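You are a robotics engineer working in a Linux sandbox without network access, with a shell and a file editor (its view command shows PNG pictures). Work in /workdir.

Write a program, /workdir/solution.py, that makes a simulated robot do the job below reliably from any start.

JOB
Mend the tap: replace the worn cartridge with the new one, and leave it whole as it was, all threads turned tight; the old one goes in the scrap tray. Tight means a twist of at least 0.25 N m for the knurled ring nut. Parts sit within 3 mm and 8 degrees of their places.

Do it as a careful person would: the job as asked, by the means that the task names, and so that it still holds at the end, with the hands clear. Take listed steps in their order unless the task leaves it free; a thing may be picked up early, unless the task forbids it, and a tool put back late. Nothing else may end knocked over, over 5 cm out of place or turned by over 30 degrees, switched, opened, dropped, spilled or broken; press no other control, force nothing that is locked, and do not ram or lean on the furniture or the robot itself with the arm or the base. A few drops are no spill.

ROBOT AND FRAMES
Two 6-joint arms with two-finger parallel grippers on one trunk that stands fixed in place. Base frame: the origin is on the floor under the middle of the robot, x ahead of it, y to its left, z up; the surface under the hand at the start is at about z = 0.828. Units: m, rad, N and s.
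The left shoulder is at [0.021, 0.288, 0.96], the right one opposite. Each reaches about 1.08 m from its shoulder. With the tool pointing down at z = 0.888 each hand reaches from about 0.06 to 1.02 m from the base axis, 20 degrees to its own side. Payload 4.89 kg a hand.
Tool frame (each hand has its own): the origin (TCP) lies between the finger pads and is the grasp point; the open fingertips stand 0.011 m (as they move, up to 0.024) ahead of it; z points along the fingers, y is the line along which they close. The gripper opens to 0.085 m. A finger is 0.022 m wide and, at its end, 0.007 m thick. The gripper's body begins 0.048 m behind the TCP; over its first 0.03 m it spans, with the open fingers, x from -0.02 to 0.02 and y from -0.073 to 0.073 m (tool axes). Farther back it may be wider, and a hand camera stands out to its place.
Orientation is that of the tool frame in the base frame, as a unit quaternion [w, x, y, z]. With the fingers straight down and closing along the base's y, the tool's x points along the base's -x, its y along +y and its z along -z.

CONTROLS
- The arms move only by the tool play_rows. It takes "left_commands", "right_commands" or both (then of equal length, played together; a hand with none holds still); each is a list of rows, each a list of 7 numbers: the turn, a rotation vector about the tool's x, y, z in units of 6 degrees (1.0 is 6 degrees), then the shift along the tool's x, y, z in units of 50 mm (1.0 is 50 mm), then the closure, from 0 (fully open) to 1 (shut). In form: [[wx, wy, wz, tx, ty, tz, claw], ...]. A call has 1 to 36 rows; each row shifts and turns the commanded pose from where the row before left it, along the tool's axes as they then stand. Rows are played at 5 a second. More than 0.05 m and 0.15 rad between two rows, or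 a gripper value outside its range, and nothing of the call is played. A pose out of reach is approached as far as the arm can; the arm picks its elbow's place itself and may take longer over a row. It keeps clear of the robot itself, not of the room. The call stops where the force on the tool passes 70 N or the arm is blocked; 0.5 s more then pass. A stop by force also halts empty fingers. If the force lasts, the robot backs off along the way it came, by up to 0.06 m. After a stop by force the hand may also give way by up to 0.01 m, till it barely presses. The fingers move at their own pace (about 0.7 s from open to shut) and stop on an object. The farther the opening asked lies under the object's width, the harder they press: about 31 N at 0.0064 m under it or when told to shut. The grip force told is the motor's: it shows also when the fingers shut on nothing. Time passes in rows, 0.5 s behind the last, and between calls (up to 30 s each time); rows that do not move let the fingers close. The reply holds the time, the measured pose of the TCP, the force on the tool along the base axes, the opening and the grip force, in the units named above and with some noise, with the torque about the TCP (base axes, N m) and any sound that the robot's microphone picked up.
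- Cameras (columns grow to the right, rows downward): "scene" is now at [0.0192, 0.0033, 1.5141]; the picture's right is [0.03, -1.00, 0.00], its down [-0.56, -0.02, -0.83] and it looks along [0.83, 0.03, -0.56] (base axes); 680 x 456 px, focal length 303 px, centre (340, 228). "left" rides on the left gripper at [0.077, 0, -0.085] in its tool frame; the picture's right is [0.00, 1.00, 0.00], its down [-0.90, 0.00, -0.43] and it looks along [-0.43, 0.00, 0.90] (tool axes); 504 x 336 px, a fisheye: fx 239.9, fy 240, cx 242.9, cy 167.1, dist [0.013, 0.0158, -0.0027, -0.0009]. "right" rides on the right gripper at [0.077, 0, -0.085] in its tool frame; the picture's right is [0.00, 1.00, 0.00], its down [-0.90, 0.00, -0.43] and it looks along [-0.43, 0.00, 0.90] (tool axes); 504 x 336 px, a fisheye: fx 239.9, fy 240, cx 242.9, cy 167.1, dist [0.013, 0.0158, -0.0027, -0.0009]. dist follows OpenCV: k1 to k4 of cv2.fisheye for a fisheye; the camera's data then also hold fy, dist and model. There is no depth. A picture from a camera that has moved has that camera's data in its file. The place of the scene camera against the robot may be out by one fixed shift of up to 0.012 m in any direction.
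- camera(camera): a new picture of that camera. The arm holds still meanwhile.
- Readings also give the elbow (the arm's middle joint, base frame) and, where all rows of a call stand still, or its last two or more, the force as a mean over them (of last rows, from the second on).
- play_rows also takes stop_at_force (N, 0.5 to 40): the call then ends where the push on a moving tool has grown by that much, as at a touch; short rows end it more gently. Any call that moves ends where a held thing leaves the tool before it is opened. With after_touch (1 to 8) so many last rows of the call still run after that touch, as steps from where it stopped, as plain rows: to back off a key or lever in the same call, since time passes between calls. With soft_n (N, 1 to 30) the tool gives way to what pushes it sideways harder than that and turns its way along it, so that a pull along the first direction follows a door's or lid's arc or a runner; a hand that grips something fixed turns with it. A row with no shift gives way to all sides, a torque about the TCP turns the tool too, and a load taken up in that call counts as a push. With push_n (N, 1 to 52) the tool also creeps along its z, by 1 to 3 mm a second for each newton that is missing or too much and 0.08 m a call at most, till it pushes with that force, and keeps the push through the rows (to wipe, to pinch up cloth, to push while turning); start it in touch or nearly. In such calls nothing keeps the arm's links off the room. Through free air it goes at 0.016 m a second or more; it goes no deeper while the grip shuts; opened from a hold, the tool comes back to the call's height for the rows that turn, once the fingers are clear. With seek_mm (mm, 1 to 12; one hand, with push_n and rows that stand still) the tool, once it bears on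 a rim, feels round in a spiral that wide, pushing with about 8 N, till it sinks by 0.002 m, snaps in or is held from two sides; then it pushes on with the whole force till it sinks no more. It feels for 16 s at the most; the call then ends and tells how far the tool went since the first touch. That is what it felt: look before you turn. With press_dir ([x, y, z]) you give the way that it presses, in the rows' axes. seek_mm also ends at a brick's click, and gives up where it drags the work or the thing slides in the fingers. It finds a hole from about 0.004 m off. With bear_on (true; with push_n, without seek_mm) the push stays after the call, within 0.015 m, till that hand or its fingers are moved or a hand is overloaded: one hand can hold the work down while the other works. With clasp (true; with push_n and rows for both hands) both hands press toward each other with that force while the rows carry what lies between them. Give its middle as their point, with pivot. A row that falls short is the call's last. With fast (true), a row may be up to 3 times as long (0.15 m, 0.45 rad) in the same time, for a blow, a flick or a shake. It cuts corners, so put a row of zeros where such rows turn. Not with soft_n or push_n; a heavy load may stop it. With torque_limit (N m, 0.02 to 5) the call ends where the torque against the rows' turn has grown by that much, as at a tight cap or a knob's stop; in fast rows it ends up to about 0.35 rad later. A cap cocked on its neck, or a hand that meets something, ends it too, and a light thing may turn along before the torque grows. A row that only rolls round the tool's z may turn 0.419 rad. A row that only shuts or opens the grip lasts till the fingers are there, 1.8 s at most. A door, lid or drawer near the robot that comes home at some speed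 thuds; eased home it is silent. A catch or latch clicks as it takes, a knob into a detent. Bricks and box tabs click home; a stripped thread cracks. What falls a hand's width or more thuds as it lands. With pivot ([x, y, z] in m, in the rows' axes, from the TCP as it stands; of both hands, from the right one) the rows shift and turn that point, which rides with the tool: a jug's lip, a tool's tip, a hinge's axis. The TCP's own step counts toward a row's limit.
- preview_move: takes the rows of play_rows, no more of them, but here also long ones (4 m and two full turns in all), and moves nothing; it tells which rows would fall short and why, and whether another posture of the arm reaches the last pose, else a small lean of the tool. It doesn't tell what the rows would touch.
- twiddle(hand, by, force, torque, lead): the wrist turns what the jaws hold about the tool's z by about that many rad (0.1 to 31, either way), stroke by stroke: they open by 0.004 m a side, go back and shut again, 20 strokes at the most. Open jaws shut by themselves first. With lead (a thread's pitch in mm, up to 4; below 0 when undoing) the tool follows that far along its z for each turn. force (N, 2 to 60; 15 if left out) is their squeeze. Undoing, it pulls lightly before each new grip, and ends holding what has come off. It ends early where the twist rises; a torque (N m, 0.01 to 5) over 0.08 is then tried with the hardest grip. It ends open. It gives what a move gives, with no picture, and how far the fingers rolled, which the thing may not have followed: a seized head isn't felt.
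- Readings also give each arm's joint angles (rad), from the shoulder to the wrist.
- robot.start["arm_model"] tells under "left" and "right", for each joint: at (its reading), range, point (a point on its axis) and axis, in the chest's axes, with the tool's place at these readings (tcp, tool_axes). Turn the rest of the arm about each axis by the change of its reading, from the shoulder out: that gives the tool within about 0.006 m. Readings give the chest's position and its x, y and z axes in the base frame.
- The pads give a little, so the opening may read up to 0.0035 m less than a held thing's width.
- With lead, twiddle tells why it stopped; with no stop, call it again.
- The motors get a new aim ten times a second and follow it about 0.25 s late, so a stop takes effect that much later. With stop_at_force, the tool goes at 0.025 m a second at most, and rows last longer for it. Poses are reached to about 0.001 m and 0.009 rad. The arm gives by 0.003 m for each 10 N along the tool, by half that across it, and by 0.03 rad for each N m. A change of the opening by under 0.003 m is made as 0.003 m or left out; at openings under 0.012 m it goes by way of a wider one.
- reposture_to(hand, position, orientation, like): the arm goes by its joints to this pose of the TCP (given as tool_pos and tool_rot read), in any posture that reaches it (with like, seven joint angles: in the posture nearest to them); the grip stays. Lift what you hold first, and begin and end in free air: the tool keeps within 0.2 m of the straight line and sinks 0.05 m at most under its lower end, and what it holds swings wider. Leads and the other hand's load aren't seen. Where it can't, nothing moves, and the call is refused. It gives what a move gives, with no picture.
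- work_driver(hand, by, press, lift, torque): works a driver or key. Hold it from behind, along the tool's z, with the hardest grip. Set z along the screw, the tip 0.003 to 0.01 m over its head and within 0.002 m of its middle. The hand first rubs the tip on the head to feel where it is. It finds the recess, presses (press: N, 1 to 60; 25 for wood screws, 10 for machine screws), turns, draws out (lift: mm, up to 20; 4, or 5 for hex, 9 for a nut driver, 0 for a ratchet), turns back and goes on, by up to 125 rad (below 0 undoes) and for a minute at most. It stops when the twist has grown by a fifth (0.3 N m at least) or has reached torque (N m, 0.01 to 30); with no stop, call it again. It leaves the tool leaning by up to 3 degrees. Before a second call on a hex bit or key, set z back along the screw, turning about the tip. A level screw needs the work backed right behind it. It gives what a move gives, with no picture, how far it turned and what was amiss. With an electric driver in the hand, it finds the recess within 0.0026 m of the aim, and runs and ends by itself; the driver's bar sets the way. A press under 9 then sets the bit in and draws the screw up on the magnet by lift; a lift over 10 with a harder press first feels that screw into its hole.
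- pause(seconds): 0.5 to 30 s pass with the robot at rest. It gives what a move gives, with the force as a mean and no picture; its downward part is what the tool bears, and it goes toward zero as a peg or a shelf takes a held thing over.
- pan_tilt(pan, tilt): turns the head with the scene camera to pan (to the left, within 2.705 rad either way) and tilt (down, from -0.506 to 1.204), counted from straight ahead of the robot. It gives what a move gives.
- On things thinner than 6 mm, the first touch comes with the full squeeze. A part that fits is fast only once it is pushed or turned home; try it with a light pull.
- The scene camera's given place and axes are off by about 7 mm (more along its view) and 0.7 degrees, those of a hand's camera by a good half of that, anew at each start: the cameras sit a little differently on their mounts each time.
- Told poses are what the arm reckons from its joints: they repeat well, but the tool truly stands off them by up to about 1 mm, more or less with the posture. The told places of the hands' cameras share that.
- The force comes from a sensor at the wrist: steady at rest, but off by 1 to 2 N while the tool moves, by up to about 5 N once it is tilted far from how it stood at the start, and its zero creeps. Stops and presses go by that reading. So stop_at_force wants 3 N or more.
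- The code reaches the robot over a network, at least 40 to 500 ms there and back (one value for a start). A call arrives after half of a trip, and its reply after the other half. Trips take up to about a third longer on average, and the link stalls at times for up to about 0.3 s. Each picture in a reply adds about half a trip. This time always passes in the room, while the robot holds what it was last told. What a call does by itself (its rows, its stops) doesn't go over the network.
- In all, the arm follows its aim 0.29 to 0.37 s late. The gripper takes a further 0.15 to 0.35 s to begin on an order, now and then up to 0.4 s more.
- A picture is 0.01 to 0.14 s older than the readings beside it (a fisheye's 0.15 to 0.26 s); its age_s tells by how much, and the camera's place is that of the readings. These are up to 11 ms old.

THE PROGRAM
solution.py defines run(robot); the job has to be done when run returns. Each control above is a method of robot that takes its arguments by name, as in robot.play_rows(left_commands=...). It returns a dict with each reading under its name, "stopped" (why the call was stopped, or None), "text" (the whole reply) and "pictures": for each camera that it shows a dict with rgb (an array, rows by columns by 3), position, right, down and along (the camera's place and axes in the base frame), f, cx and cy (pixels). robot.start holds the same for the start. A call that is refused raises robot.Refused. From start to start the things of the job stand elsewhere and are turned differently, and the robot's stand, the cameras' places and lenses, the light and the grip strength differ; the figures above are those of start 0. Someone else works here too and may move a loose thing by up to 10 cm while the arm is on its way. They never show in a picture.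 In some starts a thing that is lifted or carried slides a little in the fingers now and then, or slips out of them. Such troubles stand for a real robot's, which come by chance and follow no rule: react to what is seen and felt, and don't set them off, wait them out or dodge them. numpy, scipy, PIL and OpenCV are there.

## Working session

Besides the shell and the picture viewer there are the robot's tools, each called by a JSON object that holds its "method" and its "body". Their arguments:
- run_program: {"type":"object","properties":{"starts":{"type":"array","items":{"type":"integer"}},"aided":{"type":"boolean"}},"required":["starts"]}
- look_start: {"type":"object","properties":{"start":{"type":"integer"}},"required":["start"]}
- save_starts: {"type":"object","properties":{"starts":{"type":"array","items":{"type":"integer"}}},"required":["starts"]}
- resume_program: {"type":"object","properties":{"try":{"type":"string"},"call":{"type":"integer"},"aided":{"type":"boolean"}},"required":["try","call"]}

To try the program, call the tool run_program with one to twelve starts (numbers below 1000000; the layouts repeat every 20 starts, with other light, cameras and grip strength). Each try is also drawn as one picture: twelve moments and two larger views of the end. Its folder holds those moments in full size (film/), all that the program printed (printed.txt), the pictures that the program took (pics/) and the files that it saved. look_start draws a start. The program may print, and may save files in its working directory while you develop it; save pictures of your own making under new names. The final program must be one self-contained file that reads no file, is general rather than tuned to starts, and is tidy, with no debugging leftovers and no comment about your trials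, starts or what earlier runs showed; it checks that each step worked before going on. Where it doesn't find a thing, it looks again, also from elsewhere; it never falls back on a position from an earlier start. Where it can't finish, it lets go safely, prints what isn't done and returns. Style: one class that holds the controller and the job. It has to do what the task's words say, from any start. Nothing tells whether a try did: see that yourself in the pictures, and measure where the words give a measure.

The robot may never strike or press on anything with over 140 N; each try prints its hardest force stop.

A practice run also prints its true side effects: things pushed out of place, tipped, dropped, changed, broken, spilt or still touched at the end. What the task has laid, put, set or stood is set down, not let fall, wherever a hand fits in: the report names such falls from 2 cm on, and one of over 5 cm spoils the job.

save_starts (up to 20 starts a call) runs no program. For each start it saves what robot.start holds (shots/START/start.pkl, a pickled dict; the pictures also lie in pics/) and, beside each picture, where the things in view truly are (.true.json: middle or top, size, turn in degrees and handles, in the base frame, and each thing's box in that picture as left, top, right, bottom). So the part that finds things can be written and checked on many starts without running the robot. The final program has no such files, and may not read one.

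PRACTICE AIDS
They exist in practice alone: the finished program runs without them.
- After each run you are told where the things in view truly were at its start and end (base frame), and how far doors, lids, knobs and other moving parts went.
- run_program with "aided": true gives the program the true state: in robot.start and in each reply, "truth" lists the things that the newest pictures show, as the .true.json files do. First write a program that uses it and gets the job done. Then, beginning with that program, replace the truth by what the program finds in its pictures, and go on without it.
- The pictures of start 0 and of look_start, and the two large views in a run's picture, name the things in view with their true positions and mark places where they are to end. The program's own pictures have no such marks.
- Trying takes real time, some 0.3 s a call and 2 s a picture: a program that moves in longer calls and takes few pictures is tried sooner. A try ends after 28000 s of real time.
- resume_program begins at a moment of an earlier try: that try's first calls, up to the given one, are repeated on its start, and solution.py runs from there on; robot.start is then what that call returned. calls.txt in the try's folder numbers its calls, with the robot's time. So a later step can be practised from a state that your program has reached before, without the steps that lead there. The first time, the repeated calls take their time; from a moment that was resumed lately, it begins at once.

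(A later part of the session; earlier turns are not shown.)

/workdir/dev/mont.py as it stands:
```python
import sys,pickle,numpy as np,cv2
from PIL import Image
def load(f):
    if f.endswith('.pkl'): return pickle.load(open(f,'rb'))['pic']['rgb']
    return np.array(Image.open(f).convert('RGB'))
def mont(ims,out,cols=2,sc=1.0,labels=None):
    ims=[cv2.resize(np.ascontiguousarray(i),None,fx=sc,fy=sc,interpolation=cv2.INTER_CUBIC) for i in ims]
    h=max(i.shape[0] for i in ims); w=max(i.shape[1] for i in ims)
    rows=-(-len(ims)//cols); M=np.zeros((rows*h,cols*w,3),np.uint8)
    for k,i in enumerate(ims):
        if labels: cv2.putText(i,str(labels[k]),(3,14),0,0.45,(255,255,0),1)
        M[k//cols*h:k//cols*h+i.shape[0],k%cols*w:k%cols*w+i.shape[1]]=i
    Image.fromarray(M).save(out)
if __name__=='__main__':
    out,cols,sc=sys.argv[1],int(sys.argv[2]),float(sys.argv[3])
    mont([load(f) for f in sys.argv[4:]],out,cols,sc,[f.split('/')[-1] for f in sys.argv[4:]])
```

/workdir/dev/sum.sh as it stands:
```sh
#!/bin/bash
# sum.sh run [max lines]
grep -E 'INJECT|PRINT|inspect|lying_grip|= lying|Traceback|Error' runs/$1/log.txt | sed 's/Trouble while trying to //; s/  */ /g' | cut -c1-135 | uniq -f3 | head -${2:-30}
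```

{"method": "run_program", "body": {"starts": [20,21,22,23,24,25,26,27,28,29,30,31], "aided": true}}

```text
start 20: the program ran to its end; ended at 773 s after 358 calls; force stops 0; side effects: none; picture: runs/021_start20/film.png
truly, at the start (base frame, m): spare mixer tap middle [0.641, -0.061, 0.895], turned -92.0 degrees; new cartridge middle [0.626, 0.15, 0.868], turned 168.0 degrees; cover dome middle [0.672, -0.062, 0.964], turned -92.0 degrees; tap lever middle [0.639, -0.06, 0.999], turned -92.0 degrees; scrap tray top [0.573, -0.257, 0.832], turned -104.0 degrees; scrap tray middle [0.573, -0.257, 0.843], turned -104.0 degrees
truly, at the end (base frame, m): spare mixer tap middle [0.641, -0.06, 0.895], turned -92.0 degrees; cover dome middle [0.672, -0.062, 0.964], turned -96.0 degrees; tap lever middle [0.639, -0.06, 0.999], turned -92.0 degrees; worn cartridge middle [0.575, -0.259, 0.868], turned -105.0 degrees; scrap tray top [0.573, -0.257, 0.832], turned -104.0 degrees; mixer tap leaflet middle [0.62, 0.607, 0.961], turned -91.0 degrees
truly, parts that move: battery tester test button slides from 0 (shut) to 3 (open) mm: -0 at the start, -0 to -0 on the way, -0 at the end; scent diffuser mist button slides from 0 (shut) to 3 (open) mm: -0 at the start, -0 to -0 on the way, -0 at the end; top centre bench drawer slides from 0 (shut) to 380 (open) mm: 0 at the start, 0 to 0 on the way, 0 at the end; wax warmer heat dial turns from 0 (shut) to 180 (open) degrees: 0 at the start, 0 to 0 on the way, 0 at the end; ultrasonic cleaner start button slides from 0 (shut) to 3 (open) mm: -0 at the start, -0 to -0 on the way, -0 at the end; ultraviolet box lid turns from 0 (shut) to 100 (open) degrees: -0 at the start, -0 to -0 on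 the way, -0 at the end; top right bench drawer slides from 0 (shut) to 380 (open) mm: 0 at the start, 0 to 0 on the way, 0 at the end; middle centre bench drawer slides from 0 (shut) to 380 (open) mm: 0 at the start, 0 to 0 on the way, 0 at the end
t 773.1 calls 358 cpu 38 troubles 2 The tap is mended.

start 21: the program ran to its end; ended at 653 s after 334 calls; force stops 0; side effects: none; picture: runs/021_start21/film.png
truly, at the start (base frame, m): spare mixer tap middle [0.739, 0.056, 0.895], turned -65.0 degrees; new cartridge middle [0.748, 0.244, 0.868], turned -97.0 degrees; cover dome middle [0.766, 0.069, 0.964], turned -65.0 degrees; tap lever middle [0.737, 0.055, 0.999], turned -65.0 degrees; scrap tray top [0.757, -0.202, 0.832], turned -68.0 degrees; tap parts tray middle [0.694, 0.322, 0.834], turned -93.0 degrees
truly, at the end (base frame, m): spare mixer tap middle [0.739, 0.056, 0.895], turned -65.0 degrees; cover dome middle [0.766, 0.069, 0.964], turned -38.0 degrees; tap lever middle [0.737, 0.055, 0.999], turned -64.0 degrees; worn cartridge middle [0.759, -0.203, 0.868], turned -68.0 degrees; scrap tray top [0.757, -0.202, 0.832], turned -68.0 degrees
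truly, parts that move: scent diffuser lid turns from 0 (shut) to 110 (open) degrees: -0 at the start, -0 to -0 on the way, -0 at the end; top centre bench drawer slides from 0 (shut) to 380 (open) mm: 0 at the start, 0 to 0 on the way, 0 at the end; middle centre bench drawer slides from 0 (shut) to 380 (open) mm: 0 at the start, 0 to 0 on the way, 0 at the end; wax warmer heat dial turns from 0 (shut) to 180 (open) degrees: 0 at the start, 0 to 0 on the way, 0 at the end; battery tester test button slides from 0 (shut) to 3 (open) mm: -0 at the start, -0 to -0 on the way, -0 at the end; ultraviolet box lid turns from 0 (shut) to 100 (open) degrees: -0 at the start, -0 to -0 on the way, -0 at the end; top right bench drawer slides from 0 (shut) to 380 (open) mm: 0 at the start, 0 to 0 on the way, 0 at the end; ultraviolet box start button slides from 0 (shut) to 3 (open) mm: -0 at the start, -0 to -0 on the way, -0 at the end
t 652.5 calls 334 cpu 39 troubles 1 The tap is mended.

start 22: the program ran to its end; ended at 712 s after 312 calls; force stops 0; side effects: none; picture: runs/021_start22/film.png
truly, at the start (base frame, m): spare mixer tap middle [0.663, 0.047, 0.895], turned -113.0 degrees; new cartridge middle [0.692, 0.23, 0.868], turned -135.0 degrees; cover dome middle [0.692, 0.035, 0.964], turned -113.0 degrees; tap lever middle [0.662, 0.048, 0.999], turned -113.0 degrees; scrap tray top [0.666, -0.15, 0.832], turned -85.0 degrees; tap parts tray middle [0.663, 0.31, 0.834], turned -90.0 degrees; scrap tray middle [0.666, -0.15, 0.843], turned -85.0 degrees
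truly, at the end (base frame, m): spare mixer tap middle [0.664, 0.047, 0.895], turned -113.0 degrees; cover dome middle [0.692, 0.035, 0.964], turned -113.0 degrees; tap lever middle [0.662, 0.049, 0.999], turned -114.0 degrees; worn cartridge middle [0.666, -0.15, 0.868], turned -115.0 degrees; scrap tray top [0.666, -0.15, 0.832], turned -85.0 degrees
truly, parts that move: battery tester test button slides from 0 (shut) to 3 (open) mm: -0 at the start, -0 to -0 on the way, -0 at the end; top centre bench drawer slides from 0 (shut) to 380 (open) mm: 0 at the start, 0 to 0 on the way, 0 at the end; wax warmer heat dial turns from 0 (shut) to 180 (open) degrees: 0 at the start, 0 to 0 on the way, 0 at the end; scent diffuser mist button slides from 0 (shut) to 3 (open) mm: -0 at the start, -0 to -0 on the way, -0 at the end; middle centre bench drawer slides from 0 (shut) to 380 (open) mm: 0 at the start, 0 to 0 on the way, 0 at the end; ultrasonic cleaner start button slides from 0 (shut) to 3 (open) mm: -0 at the start, -0 to -0 on the way, -0 at the end; ultraviolet box lid turns from 0 (shut) to 100 (open) degrees: -0 at the start, -0 to -0 on the way, -0 at the end; top right bench drawer slides from 0 (shut) to 380 (open) mm: 0 at the start, 0 to 0 on the way, 0 at the end
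t 711.8 calls 312 cpu 33 troubles 0 The tap is mended.

start 23: the program ran to its end; ended at 700 s after 328 calls; force stops 0; side effects: none; picture: runs/021_start23/film.png
truly, at the start (base frame, m): spare mixer tap middle [0.596, 0.132, 0.895], turned -112.0 degrees; new cartridge middle [0.612, 0.319, 0.868], turned -76.0 degrees; cover dome middle [0.625, 0.12, 0.964], turned -112.0 degrees; tap lever middle [0.595, 0.132, 0.999], turned -112.0 degrees; scrap tray top [0.656, -0.117, 0.832], turned -86.0 degrees; tap parts tray middle [0.614, 0.39, 0.834], turned -90.0 degrees; scrap tray middle [0.656, -0.117, 0.843], turned -86.0 degrees; measuring jug middle [0.84, 0.42, 0.9], turned 110.0 degrees
truly, at the end (base frame, m): spare mixer tap middle [0.596, 0.132, 0.895], turned -112.0 degrees; cover dome middle [0.625, 0.12, 0.964], turned -112.0 degrees; tap lever middle [0.595, 0.132, 0.999], turned -111.0 degrees; worn cartridge middle [0.657, -0.118, 0.868], turned -117.0 degrees; scrap tray top [0.656, -0.117, 0.832], turned -86.0 degrees; tap parts tray middle [0.614, 0.39, 0.834], turned -90.0 degrees; paper tissue middle [0.61, -0.6, 0.828], its own corners [[0.537, -0.556, 0.828], [0.566, -0.673, 0.828], [0.683, -0.644, 0.828], [0.654, -0.527, 0.828]], 100% lying open
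truly, parts that move: top centre bench drawer slides from 0 (shut) to 380 (open) mm: 0 at the start, 0 to 0 on the way, 0 at the end; wax warmer heat dial turns from 0 (shut) to 180 (open) degrees: 0 at the start, 0 to 0 on the way, 0 at the end; middle centre bench drawer slides from 0 (shut) to 380 (open) mm: 0 at the start, 0 to 0 on the way, 0 at the end; battery tester test button slides from 0 (shut) to 3 (open) mm: -0 at the start, -0 to -0 on the way, -0 at the end; ultraviolet box lid turns from 0 (shut) to 100 (open) degrees: -0 at the start, -0 to -0 on the way, -0 at the end; top right bench drawer slides from 0 (shut) to 380 (open) mm: 0 at the start, 0 to 0 on the way, 0 at the end; scent diffuser mist button slides from 0 (shut) to 3 (open) mm: -0 at the start, -0 to -0 on the way, -0 at the end
t 700.1 calls 328 cpu 52 troubles 1 The tap is mended.

start 24: the program ran to its end; ended at 678 s after 327 calls; force stops 0; side effects: none; picture: runs/021_start24/film.png
truly, at the start (base frame, m): spare mixer tap middle [0.559, 0.069, 0.895], turned -59.0 degrees; new cartridge middle [0.585, 0.251, 0.868], turned 61.0 degrees; cover dome middle [0.585, 0.085, 0.964], turned -59.0 degrees; tap lever middle [0.557, 0.068, 0.999], turned -59.0 degrees; scrap tray top [0.511, -0.137, 0.832], turned -99.0 degrees; scrap tray middle [0.511, -0.137, 0.843], turned -99.0 degrees; tap parts tray middle [0.564, 0.34, 0.834], turned -90.0 degrees
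truly, at the end (base frame, m): spare mixer tap middle [0.559, 0.069, 0.895], turned -59.0 degrees; cover dome middle [0.585, 0.085, 0.964], turned -59.0 degrees; tap lever middle [0.557, 0.069, 0.999], turned -59.0 degrees; worn cartridge middle [0.51, -0.14, 0.868], turned -68.0 degrees; scrap tray top [0.511, -0.137, 0.832], turned -99.0 degrees; tap parts tray middle [0.564, 0.34, 0.834], turned -90.0 degrees; mixer tap leaflet middle [0.561, 0.709, 0.961], turned -96.0 degrees; paper tissue middle [0.56, -0.65, 0.828], its own corners [[0.487, -0.606, 0.828], [0.516, -0.723, 0.828], [0.633, -0.694, 0.828], [0.604, -0.577, 0.828]], 100% lying open
truly, parts that move: top centre bench drawer slides from 0 (shut) to 380 (open) mm: 0 at the start, 0 to 0 on the way, 0 at the end; wax warmer heat dial turns from 0 (shut) to 180 (open) degrees: 0 at the start, 0 to 0 on the way, 0 at the end; middle centre bench drawer slides from 0 (shut) to 380 (open) mm: 0 at the start, 0 to 0 on the way, 0 at the end; battery tester test button slides from 0 (shut) to 3 (open) mm: -0 at the start, -0 to -0 on the way, -0 at the end; top right bench drawer slides from 0 (shut) to 380 (open) mm: 0 at the start, 0 to 0 on the way, 0 at the end
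t 678.4 calls 327 cpu 35 troubles 0 The tap is mended.

start 25: the program ran to its end; ended at 627 s after 321 calls; force stops 0; side effects: none; picture: runs/021_start25/film.png
truly, at the start (base frame, m): spare mixer tap middle [0.602, 0.007, 0.895], turned -111.0 degrees; new cartridge middle [0.557, 0.187, 0.868], turned 175.0 degrees; cover dome middle [0.631, -0.004, 0.964], turned -111.0 degrees; tap lever middle [0.6, 0.008, 0.999], turned -111.0 degrees; scrap tray top [0.529, -0.236, 0.832], turned -81.0 degrees; scrap tray middle [0.529, -0.236, 0.843], turned -81.0 degrees; tap parts tray middle [0.564, 0.279, 0.834], turned -92.0 degrees; rechargeable battery middle [0.73, -0.2, 0.853], turned -80.0 degrees; battery tester test button middle [0.746, -0.284, 0.851], slid to -0.0 (shut 0.0, open 0.003); measuring jug middle [0.79, 0.32, 0.9], turned 110.0 degrees; rechargeable battery middle [0.75, -0.165, 0.853], turned -80.0 degrees
truly, at the end (base frame, m): spare mixer tap middle [0.602, 0.007, 0.895], turned -111.0 degrees; cover dome middle [0.631, -0.004, 0.964], turned -101.0 degrees; tap lever middle [0.6, 0.008, 0.999], turned -110.0 degrees; worn cartridge middle [0.529, -0.235, 0.868], turned -112.0 degrees; scrap tray top [0.529, -0.236, 0.832], turned -81.0 degrees; mixer tap leaflet middle [0.573, 0.66, 0.961], turned -92.0 degrees; tap parts tray middle [0.564, 0.279, 0.834], turned -92.0 degrees
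truly, parts that move: battery tester test button slides from 0 (shut) to 3 (open) mm: -0 at the start, -0 to -0 on the way, -0 at the end; scent diffuser mist button slides from 0 (shut) to 3 (open) mm: -0 at the start, -0 to -0 on the way, -0 at the end; top centre bench drawer slides from 0 (shut) to 380 (open) mm: 0 at the start, 0 to 0 on the way, 0 at the end; wax warmer heat dial turns from 0 (shut) to 180 (open) degrees: 0 at the start, 0 to 0 on the way, 0 at the end; ultraviolet box lid turns from 0 (shut) to 100 (open) degrees: -0 at the start, -0 to -0 on the way, -0 at the end; top right bench drawer slides from 0 (shut) to 380 (open) mm: 0 at the start, 0 to 0 on the way, 0 at the end; middle centre bench drawer slides from 0 (shut) to 380 (open) mm: 0 at the start, 0 to 0 on the way, 0 at the end; ultraviolet box start button slides from 0 (shut) to 3 (open) mm: -0 at the start, -0 to -0 on the way, -0 at the end
t 626.8 calls 321 cpu 35 troubles 0 The tap is mended.

start 26: the program ran to its end; ended at 1694 s after 753 calls; force stops 0; side effects: none; picture: runs/021_start26/film.png
truly, at the start (base frame, m): spare mixer tap middle [0.6, 0.034, 0.895], turned -71.0 degrees; new cartridge middle [0.527, 0.222, 0.868], turned 68.0 degrees; cover dome middle [0.629, 0.044, 0.964], turned -71.0 degrees; tap lever middle [0.599, 0.033, 0.999], turned -71.0 degrees; scrap tray top [0.668, -0.175, 0.832], turned -82.0 degrees
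truly, at the end (base frame, m): spare mixer tap middle [0.6, 0.034, 0.895], turned -71.0 degrees; new cartridge middle [0.628, 0.043, 0.964], turned -71.0 degrees; knurled ring nut middle [0.629, 0.044, 0.961], turned 27.0 degrees; cover dome middle [0.585, 0.272, 0.847], turned -39.0 degrees; tap lever middle [0.629, 0.382, 0.849], turned -57.0 degrees; worn cartridge middle [0.667, -0.175, 0.868], turned -82.0 degrees; scrap tray top [0.668, -0.175, 0.832], turned -82.0 degrees; tap parts tray middle [0.598, 0.327, 0.834], turned -87.0 degrees
truly, parts that move: battery tester test button slides from 0 (shut) to 3 (open) mm: -0 at the start, -0 to -0 on the way, -0 at the end; top centre bench drawer slides from 0 (shut) to 380 (open) mm: 0 at the start, 0 to 0 on the way, 0 at the end; wax warmer heat dial turns from 0 (shut) to 180 (open) degrees: 0 at the start, 0 to 0 on the way, 0 at the end; middle centre bench drawer slides from 0 (shut) to 380 (open) mm: 0 at the start, 0 to 0 on the way, 0 at the end; ultrasonic cleaner start button slides from 0 (shut) to 3 (open) mm: -0 at the start, -0 to -0 on the way, -0 at the end; scent diffuser mist button slides from 0 (shut) to 3 (open) mm: -0 at the start, -0 to -0 on the way, -0 at the end; ultraviolet box lid turns from 0 (shut) to 100 (open) degrees: -0 at the start, -0 to -0 on the way, -0 at the end; top right bench drawer slides from 0 (shut) to 380 (open) mm: 0 at the start, 0 to 0 on the way, 0 at the end
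t 1694.4 calls 753 cpu 323 troubles 10 Not done: press on the dome; press on the lever; check the scrap tray

start 27: the program ran to its end; ended at 707 s after 350 calls; force stops 0; side effects: none; picture: runs/021_start27/film.png
truly, at the start (base frame, m): spare mixer tap middle [0.57, -0.034, 0.895], turned -89.0 degrees; new cartridge middle [0.537, 0.172, 0.868], turned 77.0 degrees; cover dome middle [0.601, -0.034, 0.964], turned -89.0 degrees; tap lever middle [0.568, -0.034, 0.999], turned -89.0 degrees; scrap tray top [0.523, -0.234, 0.832], turned -71.0 degrees; scrap tray middle [0.523, -0.234, 0.843], turned -71.0 degrees; tap parts tray middle [0.51, 0.276, 0.834], turned -96.0 degrees; rechargeable battery middle [0.68, -0.2, 0.853], turned -80.0 degrees; measuring jug middle [0.74, 0.32, 0.9], turned 110.0 degrees; battery tester test button middle [0.696, -0.284, 0.851], slid to -0.0 (shut 0.0, open 0.003); rechargeable battery middle [0.7, -0.165, 0.853], turned -80.0 degrees; reading glasses middle [0.71, 0.1, 0.849], turned -78.0 degrees; battery tester middle [0.73, -0.28, 0.848], turned -84.0 degrees
truly, at the end (base frame, m): spare mixer tap middle [0.57, -0.034, 0.895], turned -89.0 degrees; cover dome middle [0.601, -0.034, 0.964], turned -89.0 degrees; tap lever middle [0.568, -0.034, 0.999], turned -89.0 degrees; worn cartridge middle [0.523, -0.232, 0.868], turned -101.0 degrees; scrap tray top [0.523, -0.234, 0.832], turned -71.0 degrees; tap parts tray middle [0.51, 0.276, 0.834], turned -96.0 degrees; ultraviolet box start button middle [0.663, -0.56, 0.861], slid to -0.0 (shut 0.0, open 0.003); paper tissue middle [0.51, -0.7, 0.828], its own corners [[0.437, -0.656, 0.828], [0.466, -0.773, 0.828], [0.583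, -0.744, 0.828], [0.554, -0.627, 0.828]], 100% lying open
truly, parts that move: battery tester test button slides from 0 (shut) to 3 (open) mm: -0 at the start, -0 to -0 on the way, -0 at the end; ultraviolet box start button slides from 0 (shut) to 3 (open) mm: -0 at the start, -0 to -0 on the way, -0 at the end; scent diffuser lid turns from 0 (shut) to 110 (open) degrees: -0 at the start, -0 to -0 on the way, -0 at the end; scent diffuser mist button slides from 0 (shut) to 3 (open) mm: -0 at the start, -0 to -0 on the way, -0 at the end; top centre bench drawer slides from 0 (shut) to 380 (open) mm: 0 at the start, 0 to 0 on the way, 0 at the end; wax warmer heat dial turns from 0 (shut) to 180 (open) degrees: 0 at the start, 0 to 0 on the way, 0 at the end; middle centre bench drawer slides from 0 (shut) to 380 (open) mm: 0 at the start, 0 to 0 on the way, 0 at the end; ultrasonic cleaner start button slides from 0 (shut) to 3 (open) mm: -0 at the start, -0 to -0 on the way, -0 at the end
t 706.5 calls 350 cpu 47 troubles 1 The tap is mended.

start 28: the program ran to its end; ended at 712 s after 310 calls; force stops 0; side effects: none; picture: runs/021_start28/film.png
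truly, at the start (base frame, m): spare mixer tap middle [0.689, -0.102, 0.895], turned -101.0 degrees; new cartridge middle [0.693, 0.104, 0.868], turned 131.0 degrees; cover dome middle [0.719, -0.108, 0.964], turned -101.0 degrees; tap lever middle [0.687, -0.102, 0.999], turned -101.0 degrees; scrap tray top [0.714, -0.354, 0.832], turned -99.0 degrees; scrap tray middle [0.714, -0.354, 0.843], turned -99.0 degrees; tap parts tray middle [0.678, 0.194, 0.834], turned -86.0 degrees
truly, at the end (base frame, m): spare mixer tap middle [0.689, -0.102, 0.895], turned -101.0 degrees; cover dome middle [0.719, -0.108, 0.964], turned -101.0 degrees; tap lever middle [0.687, -0.102, 0.999], turned -100.0 degrees; worn cartridge middle [0.715, -0.353, 0.868], turned -99.0 degrees; scrap tray top [0.714, -0.354, 0.832], turned -99.0 degrees; mixer tap leaflet middle [0.648, 0.604, 0.961], turned -93.0 degrees
truly, parts that move: battery tester test button slides from 0 (shut) to 3 (open) mm: -0 at the start, -0 to -0 on the way, -0 at the end; scent diffuser mist button slides from 0 (shut) to 3 (open) mm: -0 at the start, -0 to -0 on the way, -0 at the end; top centre bench drawer slides from 0 (shut) to 380 (open) mm: 0 at the start, 0 to 0 on the way, 0 at the end; wax warmer heat dial turns from 0 (shut) to 180 (open) degrees: 0 at the start, 0 to 0 on the way, 0 at the end; middle centre bench drawer slides from 0 (shut) to 380 (open) mm: 0 at the start, 0 to 0 on the way, 0 at the end; ultraviolet box lid turns from 0 (shut) to 100 (open) degrees: -0 at the start, -0 to -0 on the way, -0 at the end; top right bench drawer slides from 0 (shut) to 380 (open) mm: 0 at the start, 0 to 0 on the way, 0 at the end; electric toothbrush power button slides from 0 (shut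) to 3 (open) mm: -0 at the start, -0 to -0 on the way, -0 at the end
t 711.4 calls 310 cpu 38 troubles 0 The tap is mended.

start 29: the program ran to its end; ended at 627 s after 324 calls; force stops 0; side effects: none; picture: runs/021_start29/film.png
truly, at the start (base frame, m): spare mixer tap middle [0.527, 0.045, 0.895], turned -120.0 degrees; new cartridge middle [0.555, 0.212, 0.868], turned 61.0 degrees; cover dome middle [0.554, 0.03, 0.964], turned -120.0 degrees; tap lever middle [0.525, 0.046, 0.999], turned -120.0 degrees; scrap tray top [0.553, -0.192, 0.832], turned -100.0 degrees; scrap tray middle [0.553, -0.192, 0.843], turned -100.0 degrees; rechargeable battery middle [0.68, -0.15, 0.853], turned -80.0 degrees; rechargeable battery middle [0.7, -0.115, 0.853], turned -80.0 degrees; battery tester test button middle [0.696, -0.234, 0.851], slid to -0.0 (shut 0.0, open 0.003); battery tester middle [0.73, -0.23, 0.848], turned -84.0 degrees; tap parts tray middle [0.507, 0.316, 0.834], turned -84.0 degrees; silver ring middle [0.68, 0.01, 0.832], turned -90.0 degrees; rinsing cup middle [0.8, -0.07, 0.874], turned -90.0 degrees; measuring jug middle [0.74, 0.37, 0.9], turned 110.0 degrees; ultraviolet box lid middle [0.734, -0.43, 0.885], turned to -0.0 degrees (shut 0.0, open 100.0)
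truly, at the end (base frame, m): spare mixer tap middle [0.527, 0.045, 0.895], turned -120.0 degrees; cover dome middle [0.554, 0.03, 0.964], turned -119.0 degrees; tap lever middle [0.526, 0.047, 0.999], turned -120.0 degrees; worn cartridge middle [0.552, -0.193, 0.868], turned -131.0 degrees; scrap tray top [0.553, -0.192, 0.832], turned -100.0 degrees; tap parts tray middle [0.507, 0.316, 0.834], turned -84.0 degrees; mixer tap leaflet middle [0.505, 0.701, 0.961], turned -88.0 degrees; paper tissue middle [0.51, -0.65, 0.828], its own corners [[0.437, -0.606, 0.828], [0.466, -0.723, 0.828], [0.583, -0.694, 0.828], [0.554, -0.577, 0.828]], 100% lying open; ultraviolet box start button middle [0.663, -0.51, 0.861], slid to -0.0 (shut 0.0, open 0.003)
truly, parts that move: battery tester test button slides from 0 (shut) to 3 (open) mm: -0 at the start, -0 to -0 on the way, -0 at the end; ultraviolet box lid turns from 0 (shut) to 100 (open) degrees: -0 at the start, -0 to -0 on the way, -0 at the end; ultraviolet box start button slides from 0 (shut) to 3 (open) mm: -0 at the start, -0 to -0 on the way, -0 at the end; scent diffuser lid turns from 0 (shut) to 110 (open) degrees: -0 at the start, -0 to -0 on the way, -0 at the end; scent diffuser mist button slides from 0 (shut) to 3 (open) mm: -0 at the start, -0 to -0 on the way, -0 at the end; wax warmer heat dial turns from 0 (shut) to 180 (open) degrees: 0 at the start, 0 to 0 on the way, 0 at the end; top centre bench drawer slides from 0 (shut) to 380 (open) mm: 0 at the start, 0 to 0 on the way, 0 at the end; middle centre bench drawer slides from 0 (shut) to 380 (open) mm: 0 at the start, 0 to 0 on the way, 0 at the end
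t 627.2 calls 324 cpu 36 troubles 0 The tap is mended.

start 30: the program ran to its end; ended at 624 s after 312 calls; force stops 0; side effects: none; picture: runs/021_start30/film.png
truly, at the start (base frame, m): spare mixer tap middle [0.579, -0.041, 0.895], turned -65.0 degrees; new cartridge middle [0.528, 0.145, 0.868], turned 158.0 degrees; cover dome middle [0.607, -0.028, 0.964], turned -65.0 degrees; tap lever middle [0.578, -0.042, 0.999], turned -65.0 degrees; scrap tray top [0.508, -0.296, 0.832], turned -82.0 degrees; scrap tray middle [0.508, -0.296, 0.843], turned -82.0 degrees
truly, at the end (base frame, m): spare mixer tap middle [0.579, -0.041, 0.895], turned -65.0 degrees; cover dome middle [0.607, -0.028, 0.964], turned -65.0 degrees; tap lever middle [0.578, -0.042, 0.999], turned -65.0 degrees; worn cartridge middle [0.509, -0.299, 0.868], turned -51.0 degrees; scrap tray top [0.508, -0.296, 0.832], turned -82.0 degrees; scrap tray middle [0.508, -0.296, 0.843], turned -82.0 degrees; mixer tap leaflet middle [0.576, 0.698, 0.961], turned -87.0 degrees; tap parts tray middle [0.554, 0.247, 0.834], turned -86.0 degrees
truly, parts that move: top centre bench drawer slides from 0 (shut) to 380 (open) mm: 0 at the start, 0 to 0 on the way, 0 at the end; wax warmer heat dial turns from 0 (shut) to 180 (open) degrees: 0 at the start, 0 to 0 on the way, 0 at the end; ultrasonic cleaner start button slides from 0 (shut) to 3 (open) mm: -0 at the start, -0 to -0 on the way, -0 at the end; middle centre bench drawer slides from 0 (shut) to 380 (open) mm: 0 at the start, 0 to 0 on the way, 0 at the end; battery tester test button slides from 0 (shut) to 3 (open) mm: -0 at the start, -0 to -0 on the way, -0 at the end; ultraviolet box lid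 turns from 0 (shut) to 100 (open) degrees: -0 at the start, -0 to -0 on the way, -0 at the end; top right bench drawer slides from 0 (shut) to 380 (open) mm: 0 at the start, 0 to 0 on the way, 0 at the end
t 623.8 calls 312 cpu 38 troubles 0 The tap is mended.

start 31: the program ran to its end; ended at 641 s after 314 calls; force stops 0; side effects: none; picture: runs/021_start31/film.png
truly, at the start (base frame, m): spare mixer tap middle [0.504, -0.056, 0.895], turned -117.0 degrees; new cartridge middle [0.484, 0.132, 0.868], turned 77.0 degrees; cover dome middle [0.532, -0.069, 0.964], turned -117.0 degrees; tap lever middle [0.503, -0.055, 0.999], turned -117.0 degrees; scrap tray top [0.546, -0.292, 0.832], turned -82.0 degrees; scrap tray middle [0.546, -0.292, 0.843], turned -82.0 degrees; rechargeable battery middle [0.68, -0.25, 0.853], turned -80.0 degrees; rechargeable battery middle [0.7, -0.215, 0.853], turned -80.0 degrees; battery tester test button middle [0.696, -0.334, 0.851], slid to -0.0 (shut 0.0, open 0.003)
truly, at the end (base frame, m): spare mixer tap middle [0.504, -0.056, 0.895], turned -117.0 degrees; cover dome middle [0.532, -0.07, 0.964], turned -116.0 degrees; tap lever middle [0.503, -0.055, 0.999], turned -117.0 degrees; worn cartridge middle [0.544, -0.292, 0.868], turned -111.0 degrees; scrap tray top [0.546, -0.292, 0.832], turned -82.0 degrees; mixer tap leaflet middle [0.531, 0.653, 0.961], turned -90.0 degrees; scrap tray middle [0.546, -0.292, 0.843], turned -82.0 degrees; tap parts tray middle [0.512, 0.208, 0.834], turned -94.0 degrees; ultraviolet box start button middle [0.663, -0.61, 0.861], slid to -0.0 (shut 0.0, open 0.003)
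truly, parts that move: battery tester test button slides from 0 (shut) to 3 (open) mm: -0 at the start, -0 to -0 on the way, -0 at the end; ultraviolet box start button slides from 0 (shut) to 3 (open) mm: -0 at the start, -0 to -0 on the way, -0 at the end; top centre bench drawer slides from 0 (shut) to 380 (open) mm: 0 at the start, 0 to 0 on the way, 0 at the end; wax warmer heat dial turns from 0 (shut) to 180 (open) degrees: 0 at the start, 0 to 0 on the way, 0 at the end; middle centre bench drawer slides from 0 (shut) to 380 (open) mm: 0 at the start, 0 to 0 on the way, 0 at the end; ultraviolet box lid turns from 0 (shut) to 100 (open) degrees: -0 at the start, -0 to -0 on the way, -0 at the end; top right bench drawer slides from 0 (shut) to 380 (open) mm: 0 at the start, 0 to 0 on the way, 0 at the end
t 640.8 calls 314 cpu 38 troubles 0 The tap is mended.
```

```bash
cd /workdir; for s in 20 21 23 27 26; do echo "=== $s"; dev/sum.sh 021_start$s 16; done; python dev/events.py runs/021_start{20,21,23,26,27} | cut -c1-190 | grep -v 'knurled.*0.96[0-9], [-0-9.]*, 0\] -> .*0.96' | head -50
```

```text
=== 20
103 t250 PRINT take off the ring nut: the nut slipped out of the fingers
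113 t265 = inspect left nut at [671.8 -61.4 961. ] q0.54 err [-0.1 0.6 0.2] yaw 85.0 tilt 0.6/0 cpu3
122 t283 PRINT take off the ring nut: the nut does not come free
358 t773 PRINT The tap is mended.
=== 21
268 t542 PRINT press on the dome: the dome is not at its seat
276 t554 = inspect left dome at [767. 69.2 964.1] q0.57 err [ 1. 0.4 -0.2] yaw -24.9 tilt 0.9/0 cpu2
334 t652 PRINT The tap is mended.
=== 23
275 t589 PRINT press on the lever: the lever slipped out of the fingers
293 t619 = inspect left lever at [640.6 459.6 847. ] q0.58 err [-0.5 0. -0.1] yaw -0.0 tilt 3.7/0 cpu15
328 t700 PRINT The tap is mended.
=== 27
216 t427 PRINT screw the ring nut tight: the fingers did not shut on the nut
234 t457 = inspect left nut at [564.1 260.1 847. ] q0.71 err [-0.1 -1. -0.2] yaw -157.1 tilt 0.8/0 cpu8
350 t706 PRINT The tap is mended.
=== 26
278 t554 PRINT press on the dome: the dome is not at its seat
289 t572 = inspect left dome at [630.5 43.9 964.1] q0.59 err [ 1.5 -0.2 -5.1] yaw 162.2 tilt 177.5/0 cpu3
289 t572 > lying_grip left dome
347 t706 PRINT press on the dome: the parts tray is not where it was
753 t1694 PRINT Not done: press on the dome; press on the lever; check the scrap tray
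== runs/021_start20
  t 246-247 knurled ring nut [0.672, -0.061, 0.978, 16.0, 1] -> [0.672, -0.062, 0.965, 19.0, 0] | in L [-0.3  0.5 14.4] 44 -> [-0.9 -0.  71.9] 47 w 0.032
  t 682-686 cover dome [0.572, 0.218, 1.044, -79.0, 0] -> [0.673, -0.06, 1.043, -95.0, 0] | in L [0.7 0.2 7.8] -79 -> [0.5 0.4 8.2] -84 w 0.0568
   69:pop 116:pop 704:snap 750:snap
== runs/021_start21
  t 582-584 cover dome [0.767, 0.068, 0.965, -39.0, 2] -> [0.767, 0.069, 0.965, -38.0, 0] | in L [ 3.3 -0.1  9.4] -116 -> [1.1 0.3 9.5] -115 w 0.0725
   70:pop 110:pop 538:snap 569:pop 590:snap 630:snap
== runs/021_start23
  t 119-123 cover dome [0.625, 0.12, 1.043, -112.0, 0] -> [0.562, 0.379, 1.029, -121.0, 2] | in L [-0.1 -1.3  8.7] -112 -> [-1. -1. 24.] -113 w 0.056
  t 132-134 cover dome [0.562, 0.381, 0.848, -121.0, 2] -> [0.562, 0.381, 0.847, -121.0, 0] | in L [-0.6 -0.1 24.2] -113 -> [-0.6 -0.1 25.2] -113 w 0.072
  t 585-586 tap lever [0.641, 0.458, 0.861, -89.0, 0] -> [0.657, 0.461, 0.849, -94.0, 0] | in L [32.6 -1.3  7.8] -90 -> [17.3  1.5 67.5] -95 w 0.0124
  t 657-661 tap lever [0.657, 0.461, 1.045, -94.0, 0] -> [0.594, 0.133, 1.042, -112.0, 3] | in L [31.8 -0.5  7.1] -90 -> [32.9 -0.7  9.2] -90 w 0.0416
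  t 668-669 tap lever [0.594, 0.132, 0.999, -112.0, 3] -> [0.595, 0.132, 1.0, -111.0, 0] | in L [32.9 -1.3  9. ] -90 -> [31.9 -1.   7.9] -89 w 0.0572
   74:pop 116:pop 564:snap 675:snap
== runs/021_start26
  t 69-74 tap lever [0.598, 0.033, 1.045, -71.0, 0] -> [0.628, 0.383, 1.041, -57.0, 2] | in L [33.6  0.2  7.4] -90 -> [33.   0.4  8.9] -91 w 0.0417
  t 74-75 tap lever [0.628, 0.383, 1.041, -57.0, 2] -> [0.628, 0.384, 1.008, -57.0, 7] | in L [33.   0.4  8.9] -91 -> [32.3 -0.2 10.2] -91 w 0.0417
  t 83-85 tap lever [0.627, 0.381, 0.848, -57.0, 6] -> [0.629, 0.382, 0.849, -57.0, 0] | in L [33.2  0.1 10.7] -90 -> [31.  -0.2  9.8] -90 w 0.0585
  t 400-404 knurled ring nut [0.546, 0.295, 1.036, 82.0, 0] -> [0.631, 0.044, 1.036, 42.0, 0] | in L [ 1.  -0.6 15.8] 82 -> [ 0.6 -0.3 16.2] 87 w 0.0488
  t 597-600 cover dome [0.629, 0.044, 1.042, -71.0, 0] -> [0.658, 0.27, 1.044, -63.0, 87] | in L [-2.3  0.7 12.1] 118 -> [-2.5  0.5 11.8] 91 w 0.0564
  t 606-612 cover dome [0.659, 0.27, 1.044, -63.0, 87] -> [0.602, 0.327, 1.165, 143.0, 29] | in L [-2.7  0.2 11.6] 92 -> [-1.5 -0.2 11.9] 114 w 0.0564
  t 613-621 cover dome [0.603, 0.327, 1.165, 143.0, 29] -> [0.619, 0.264, 1.043, -123.0, 87] | in L [-2.  -0.9 12.5] 114 -> [-3.1  0.6 12.4] 92 w 0.0564
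  t 626-630 cover dome [0.621, 0.264, 1.043, -123.0, 87] -> [0.603, 0.328, 1.165, 140.0, 29] | in L [-2.2  0.4 12.8] 92 -> [-2.  -0.1 12.8] 112 w 0.0564
  t 631-639 cover dome [0.604, 0.328, 1.165, 140.0, 29] -> [0.619, 0.264, 1.043, -123.0, 87] | in L [-2.9 -0.4 12.7] 112 -> [-3.5  0.8 12.5] 92 w 0.0564
  t 645-650 cover dome [0.62, 0.264, 1.042, -123.0, 87] -> [0.604, 0.329, 1.164, 140.0, 29] | in L [-3.3  0.7 13. ] 92 -> [-3.4  0.  13.5] 111 w 0.0564
  t 651-658 cover dome [0.604, 0.329, 1.165, 140.0, 29] -> [0.619, 0.264, 1.042, -125.0, 89] | in L [-3.3 -0.1 12.7] 111 -> [-3.8  0.2 12. ] 90 w 0.0559
  t 664-668 cover dome [0.62, 0.264, 1.042, -125.0, 89] -> [0.604, 0.328, 1.165, 138.0, 35] | in L [-4.1  0.9 12.7] 90 -> [-4.2 -0.2 12.5] 110 w 0.0559
  t 669-678 cover dome [0.604, 0.328, 1.165, 138.0, 34] -> [0.655, 0.267, 1.041, -126.0, 92] | in L [-4.1 -0.  12.6] 109 -> [-5.6  0.6 12.7] 89 w 0.0559
  t 683-687 cover dome [0.656, 0.266, 1.041, -126.0, 91] -> [0.604, 0.329, 1.165, 138.0, 35] | in L [-5.4  0.5 12.9] 89 -> [-4.3 -0.2 12.5] 110 w 0.0559
  t 688-696 cover dome [0.604, 0.329, 1.165, 138.0, 34] -> [0.656, 0.267, 1.041, -125.0, 91] | in L [-4.3 -0.2 12.6] 110 -> [-5.  -0.2 12.4] 90 w 0.0559
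  t 701-705 cover dome [0.655, 0.267, 1.041, -126.0, 92] -> [0.605, 0.328, 1.165, 138.0, 34] | in L [-6.   0.5 12.5] 89 -> [-4.7 -0.3 13.2] 109 w 0.0559
  t 706-714 cover dome [0.605, 0.328, 1.165, 138.0, 34] -> [0.655, 0.266, 1.041, -126.0, 92] | in L [-4.7 -0.  13.2] 109 -> [-5.8  0.8 12.3] 89 w 0.0559
  t 720-723 cover dome [0.656, 0.266, 1.04, -125.0, 91] -> [0.602, 0.332, 1.164, 166.0, 34] | in L [-5.8  0.5 13. ] 90 -> [-5.   0.3 13.5] 109 w 0.0559
  t 724-732 cover dome [0.602, 0.332, 1.164, 166.0, 34] -> [0.655, 0.266, 1.041, -125.0, 91] | in L [-4.7  0.1 13.7] 109 -> [-5.4 -0.1 12.6] 90 w 0.0559
  t 737-741 cover dome [0.657, 0.266, 1.04, -126.0, 92] -> [0.603, 0.33, 1.166, 166.0, 37] | in L [-5.3  0.4 13.5] 89 -> [-5.4 -0.3 12.6] 109 w 0.0559
  t 742-749 cover dome [0.603, 0.33, 1.166, 166.0, 37] -> [0.655, 0.265, 1.04, -127.0, 95] | in L [-5.4 -0.2 12.7] 109 -> [-6.4  0.8 12. ] 88 w 0.0559
  t 755-758 cover dome [0.656, 0.267, 1.04, -127.0, 94] -> [0.603, 0.331, 1.165, 165.0, 37] | in L [-6.1  0.1 11.7] 88 -> [-5.4  0.5 13. ] 108 w 0.0559
  t 759-767 cover dome [0.603, 0.331, 1.166, 165.0, 37] -> [0.655, 0.265, 1.04, -127.0, 94] | in L [-5.4  0.5 12.2] 108 -> [-6.2  0.5 12.5] 88 w 0.0559
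  t 772-775 cover dome [0.656, 0.266, 1.04, -126.0, 95] -> [0.603, 0.331, 1.165, 166.0, 37] | in L [-6.6  0.4 12. ] 88 -> [-6.   0.3 12.8] 109 w 0.0559
  t 776-784 cover dome [0.603, 0.331, 1.165, 166.0, 37] -> [0.656, 0.266, 1.04, -127.0, 95] | in L [-6.1  0.1 12.9] 109 -> [-6.4  0.2 12. ] 88 w 0.0559
  t 789-793 cover dome [0.656, 0.265, 1.04, -127.0, 94] -> [0.603, 0.331, 1.165, 166.0, 37] | in L [-6.7  0.3 12.1] 88 -> [-6.1 -0.2 12.4] 109 w 0.0559
  t 794-801 cover dome [0.603, 0.331, 1.165, 166.0, 37] -> [0.655, 0.265, 1.04, -126.0, 95] | in L [-6.1  0.1 12.4] 109 -> [-6.8  0.6 12.5] 89 w 0.0559
  t 807-810 cover dome [0.656, 0.266, 1.04, -126.0, 94] -> [0.603, 0.33, 1.166, 166.0, 37] | in L [-6.6  0.8 12.3] 89 -> [-5.2  0.1 12.2] 109 w 0.0559
  t 811-819 cover dome [0.604, 0.33, 1.166, 166.0, 37] -> [0.655, 0.266, 1.04, -127.0, 94] | in L [-5.8 -0.4 12.3] 109 -> [-6.6  0.4 12.4] 88 w 0.0559
  t 825-828 cover dome [0.657, 0.266, 1.039, -126.0, 94] -> [0.6, 0.332, 1.165, -166.0, 37] | in L [-6.8  0.3 13. ] 88 -> [-5.4 -0.2 12.6] 108 w 0.0559
  t 829-836 cover dome [0.6, 0.332, 1.165, -165.0, 37] -> [0.656, 0.266, 1.04, -127.0, 94] | in L [-5.4  0.3 12.5] 109 -> [-6.7 -0.3 12.3] 88 w 0.0559
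  t 842-845 cover dome [0.656, 0.266, 1.04, -127.0, 94] -> [0.601, 0.333, 1.165, -165.0, 37] | in L [-6.6  0.2 12.2] 88 -> [-6.2 -0.4 12.9] 109 w 0.0559
  t 846-854 cover dome [0.601, 0.333, 1.165, -165.0, 37] -> [0.655, 0.264, 1.04, -127.0, 94] | in L [-6.4 -0.3 13.1] 109 -> [-6.5  0.2 12.8] 88 w 0.0559
  t 859-862 cover dome [0.657, 0.265, 1.04, -126.0, 94] -> [0.601, 0.332, 1.165, -166.0, 37] | in L [-6.4  0.5 13.2] 89 -> [-5.8  0.3 12.8] 108 w 0.0559
  t 863-870 cover dome [0.601, 0.332, 1.165, -166.0, 37] -> [0.655, 0.266, 1.04, -127.0, 95] | in L [-5.8 -0.1 13. ] 108 -> [-6.9  0.4 12.3] 88 w 0.0559
```

```bash
cd /workdir; grep -h "= confirm" runs/021_*/log.txt runs/018_*/log.txt | grep dome | sed 's/  */ /g' | cut -c1-110; for s in 21 26; do grep -B8 "not at its seat" runs/021_start$s/log.txt | head -9 | sed 's/  */ /g' | cut -c1-140; done; cat dev/lib.py | sed -n 5,60p
```

```text
323 t708 = confirm left dome q0.58 dz -0.2 err [ 0.3 0.6 -0.7] yaw 3.1 tilt 0.0/0 cpu1
299 t593 = confirm left dome q0.62 dz 0.7 err [0.8 0.6 0.2] yaw -26.4 tilt 0.0/0 cpu0
277 t640 = confirm left dome q0.56 dz 1.0 err [-0.2 0.9 0.5] yaw 0.8 tilt 0.0/0 cpu0
263 t568 = confirm left dome q0.59 dz 0.6 err [-0.4 0.9 0.1] yaw -0.1 tilt 0.0/0 cpu1
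291 t613 = confirm left dome q0.61 dz -0.1 err [-0. 0.7 -0.6] yaw -1.5 tilt 0.0/0 cpu1
284 t564 = confirm left dome q0.59 dz 0.3 err [-0.1 -0.1 -0.2] yaw -8.8 tilt 0.0/0 cpu1
313 t644 = confirm left dome q0.56 dz -0.4 err [-0.1 0.2 -0.9] yaw -0.5 tilt 0.0/0 cpu1
275 t639 = confirm left dome q0.53 dz 0.1 err [ 0.1 0.3 -0.4] yaw -0.1 tilt 0.0/0 cpu1
287 t567 = confirm left dome q0.65 dz 0.3 err [ 0.8 1.5 -0.2] yaw -0.3 tilt 0.0/0 cpu1
275 t564 = confirm left dome q0.58 dz -0.4 err [ 1.7 -0.1 -0.9] yaw 0.7 tilt 0.0/0 cpu1
278 t580 = confirm left dome q0.54 dz 0.1 err [-0.6 -0.1 -0.4] yaw 0.3 tilt 0.0/0 cpu1
347 t660 = confirm left dome q0.58 dz 0.7 err [ 0.3 -0.1 0.2] yaw -0.8 tilt 0.0/0 cpu1
293 t589 = confirm left dome q0.56 dz -0.7 err [ 2.4 1. -1.2] yaw -1.1 tilt 0.0/0 cpu1
285 t598 = confirm left dome q0.61 dz 0.5 err [-0.2 -0.6 0. ] yaw 0.9 tilt 0.0/0 cpu1
290 t664 = confirm left dome q0.63 dz -0.3 err [ 0.5 -0.1 -0.8] yaw 1.1 tilt 0.0/0 cpu1
287 t572 = confirm left dome q0.56 dz -0.2 err [ 0.6 -0.2 -0.7] yaw -7.0 tilt 0.0/0 cpu1
260 t525 . l 2 at [ 767.1 69.1 1029.6] F [ 0. 0.4 -0.2] Tz 0.02 w56.4 
260 t525 = gap left 58.1 cpu0
261 t531 . l 28 stop_a=6 at [767.2 68.9 973.6] F [0.3 0.5 1.4] Tz 0.02 w56.4 the force on the tool changed by a 
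261 t531 = gap left 2.1 cpu0
263 t534 . l 2 at [ 766.4 70. 1016.8] F [-0.5 0.2 -0.1] Tz 0.02 w72.5 
265 t538 . l 19 stop_a=26 at [ 766.8 69.7 1002.3] F [-1.4 0.7 2.9] Tz 0.0 w30.4 the force on the tool changed by a snap
266 t541 . l 1 stop_a=18 at [ 766.5 69.6 1041.2] F [-0.5 0.2 -0.2] Tz 0.0 w30.4 
268 t542 = measure tap True q0.71 err [-0.2 0.1 0.5] yaw -0.1 tilt 0.0/0 cpu0
268 t542 !! the dome is not at its seat
270 t538 . l 2 at [ 630.4 44.1 1029.4] F [ 0.1 0.8 -0.4] Tz 0.0 w56.8 
270 t538 = gap left 58.4 cpu0
271 t544 . l 29 stop_a=6 at [630.2 43.9 973.7] F [-0.3 0.6 1. ] Tz 0.0 w56.8 the force on the tool changed by a 
271 t544 = gap left 2.7 cpu0
273 t546 . l 2 at [ 629.8 44. 1017. ] F [ 0.5 0.7 -0.9] Tz -0.01 w72.8 
275 t551 . l 19 stop_a=26 at [ 630.5 44. 1003.3] F [0.2 0.7 1.3] Tz 0.01 w30.4 the force on the tool changed by a snap
276 t553 . l 1 stop_a=18 at [ 630.2 44.2 1041.1] F [ 0.7 0.7 -0.8] Tz -0.01 w30.4 
278 t554 = measure tap True q0.73 err [ 1.2 -0. 0.5] yaw -0.4 tilt 0.0/0 cpu1
278 t554 !! the dome is not at its seat
np.set_printoptions(precision=2,suppress=True,linewidth=200)
def q2pose(p,q):
    T=pose(p); T[:3,:3]=Rotation.from_quat([q[1],q[2],q[3],q[0]]).as_matrix(); return T
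def loadv(run,name,mount=None,hand=None):
    d=pickle.load(open(f'{run}/{name}.pkl','rb')); p=d['pic']; r=d['read']
    if hand is None: hand=min(('left','right'),key=lambda h:np.linalg.norm(np.array(r[h+'_tool_pos'])-p['position']))
    T=q2pose(r[hand+'_tool_pos'],r[hand+'_tool_rot']); w=r[hand+'_gripper_width']
    v=make_view(p,np.eye(4) if mount is None else mount,[(gripper(w),T)]); v.rgb=p['rgb']; v.tool=T; v.name=name
    v.truth={t['name']:t for t in d['truth'] or [] if 'tilt' in t}; return v
TN={'tap':'spare mixer tap','lever':'tap lever','dome':'cover dome','nut':'knurled ring nut','new cartridge':'new cartridge','worn cartridge':'worn cartridge','parts tray':'tap parts tray','scrap tray':'scrap tray'}
OFF={'tap':(-.031,.0675),'lever':(-.0325,.0175),'dome':(0,.0155),'nut':(0,.008),'new cartridge':(-.0015,.036),'worn cartridge':(-.0015,.036),'parts tray':(0,.0065),'scrap tray':(0,.015)}
def tpose(truth,n):
    t=truth[TN[n]]; return upright(t['centre'],np.radians(t['yaw']+90))@pose((-OFF[n][0],0,-OFF[n][1]))
def G(bodies,T,free): return SimpleNamespace(bodies=bodies,pose=T,freedom=np.diag(free) if np.ndim(free)==1 else free)
def B(n,z=0): return (SHAPES[n],pose((0,0,z)))
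def draw(v,bodies,sc=2.5,size=None,spacing=3):
    im=cv2.resize(v.rgb,None,fx=sc,fy=sc,interpolation=cv2.INTER_CUBIC); P=outline(v,bodies,spacing)[0]
    if len(P)==0: return im if size is None else im[:int(size*sc),:int(size*sc)]
    uv=(project(v,P)+.5)*sc-.5
    for u in uv: cv2.circle(im,(int(u[0]*8),int(u[1]*8)),7,(0,255,0),-1,cv2.LINE_AA,3)
    if size:
        s=int(size*sc); c=(uv.min(0)+uv.max(0))/2; x0=int(np.clip(c[0]-s/2,0,im.shape[1]-s)); y0=int(np.clip(c[1]-s/2,0,im.shape[0]-s)); im=im[y0:y0+s,x0:x0+s]
    return im
RUNS=sorted(glob.glob('/workdir/runs/013_*'))+['/workdir/runs/009_start0']
PLANAR=[.02,.02,.001,0,0,.2]
```

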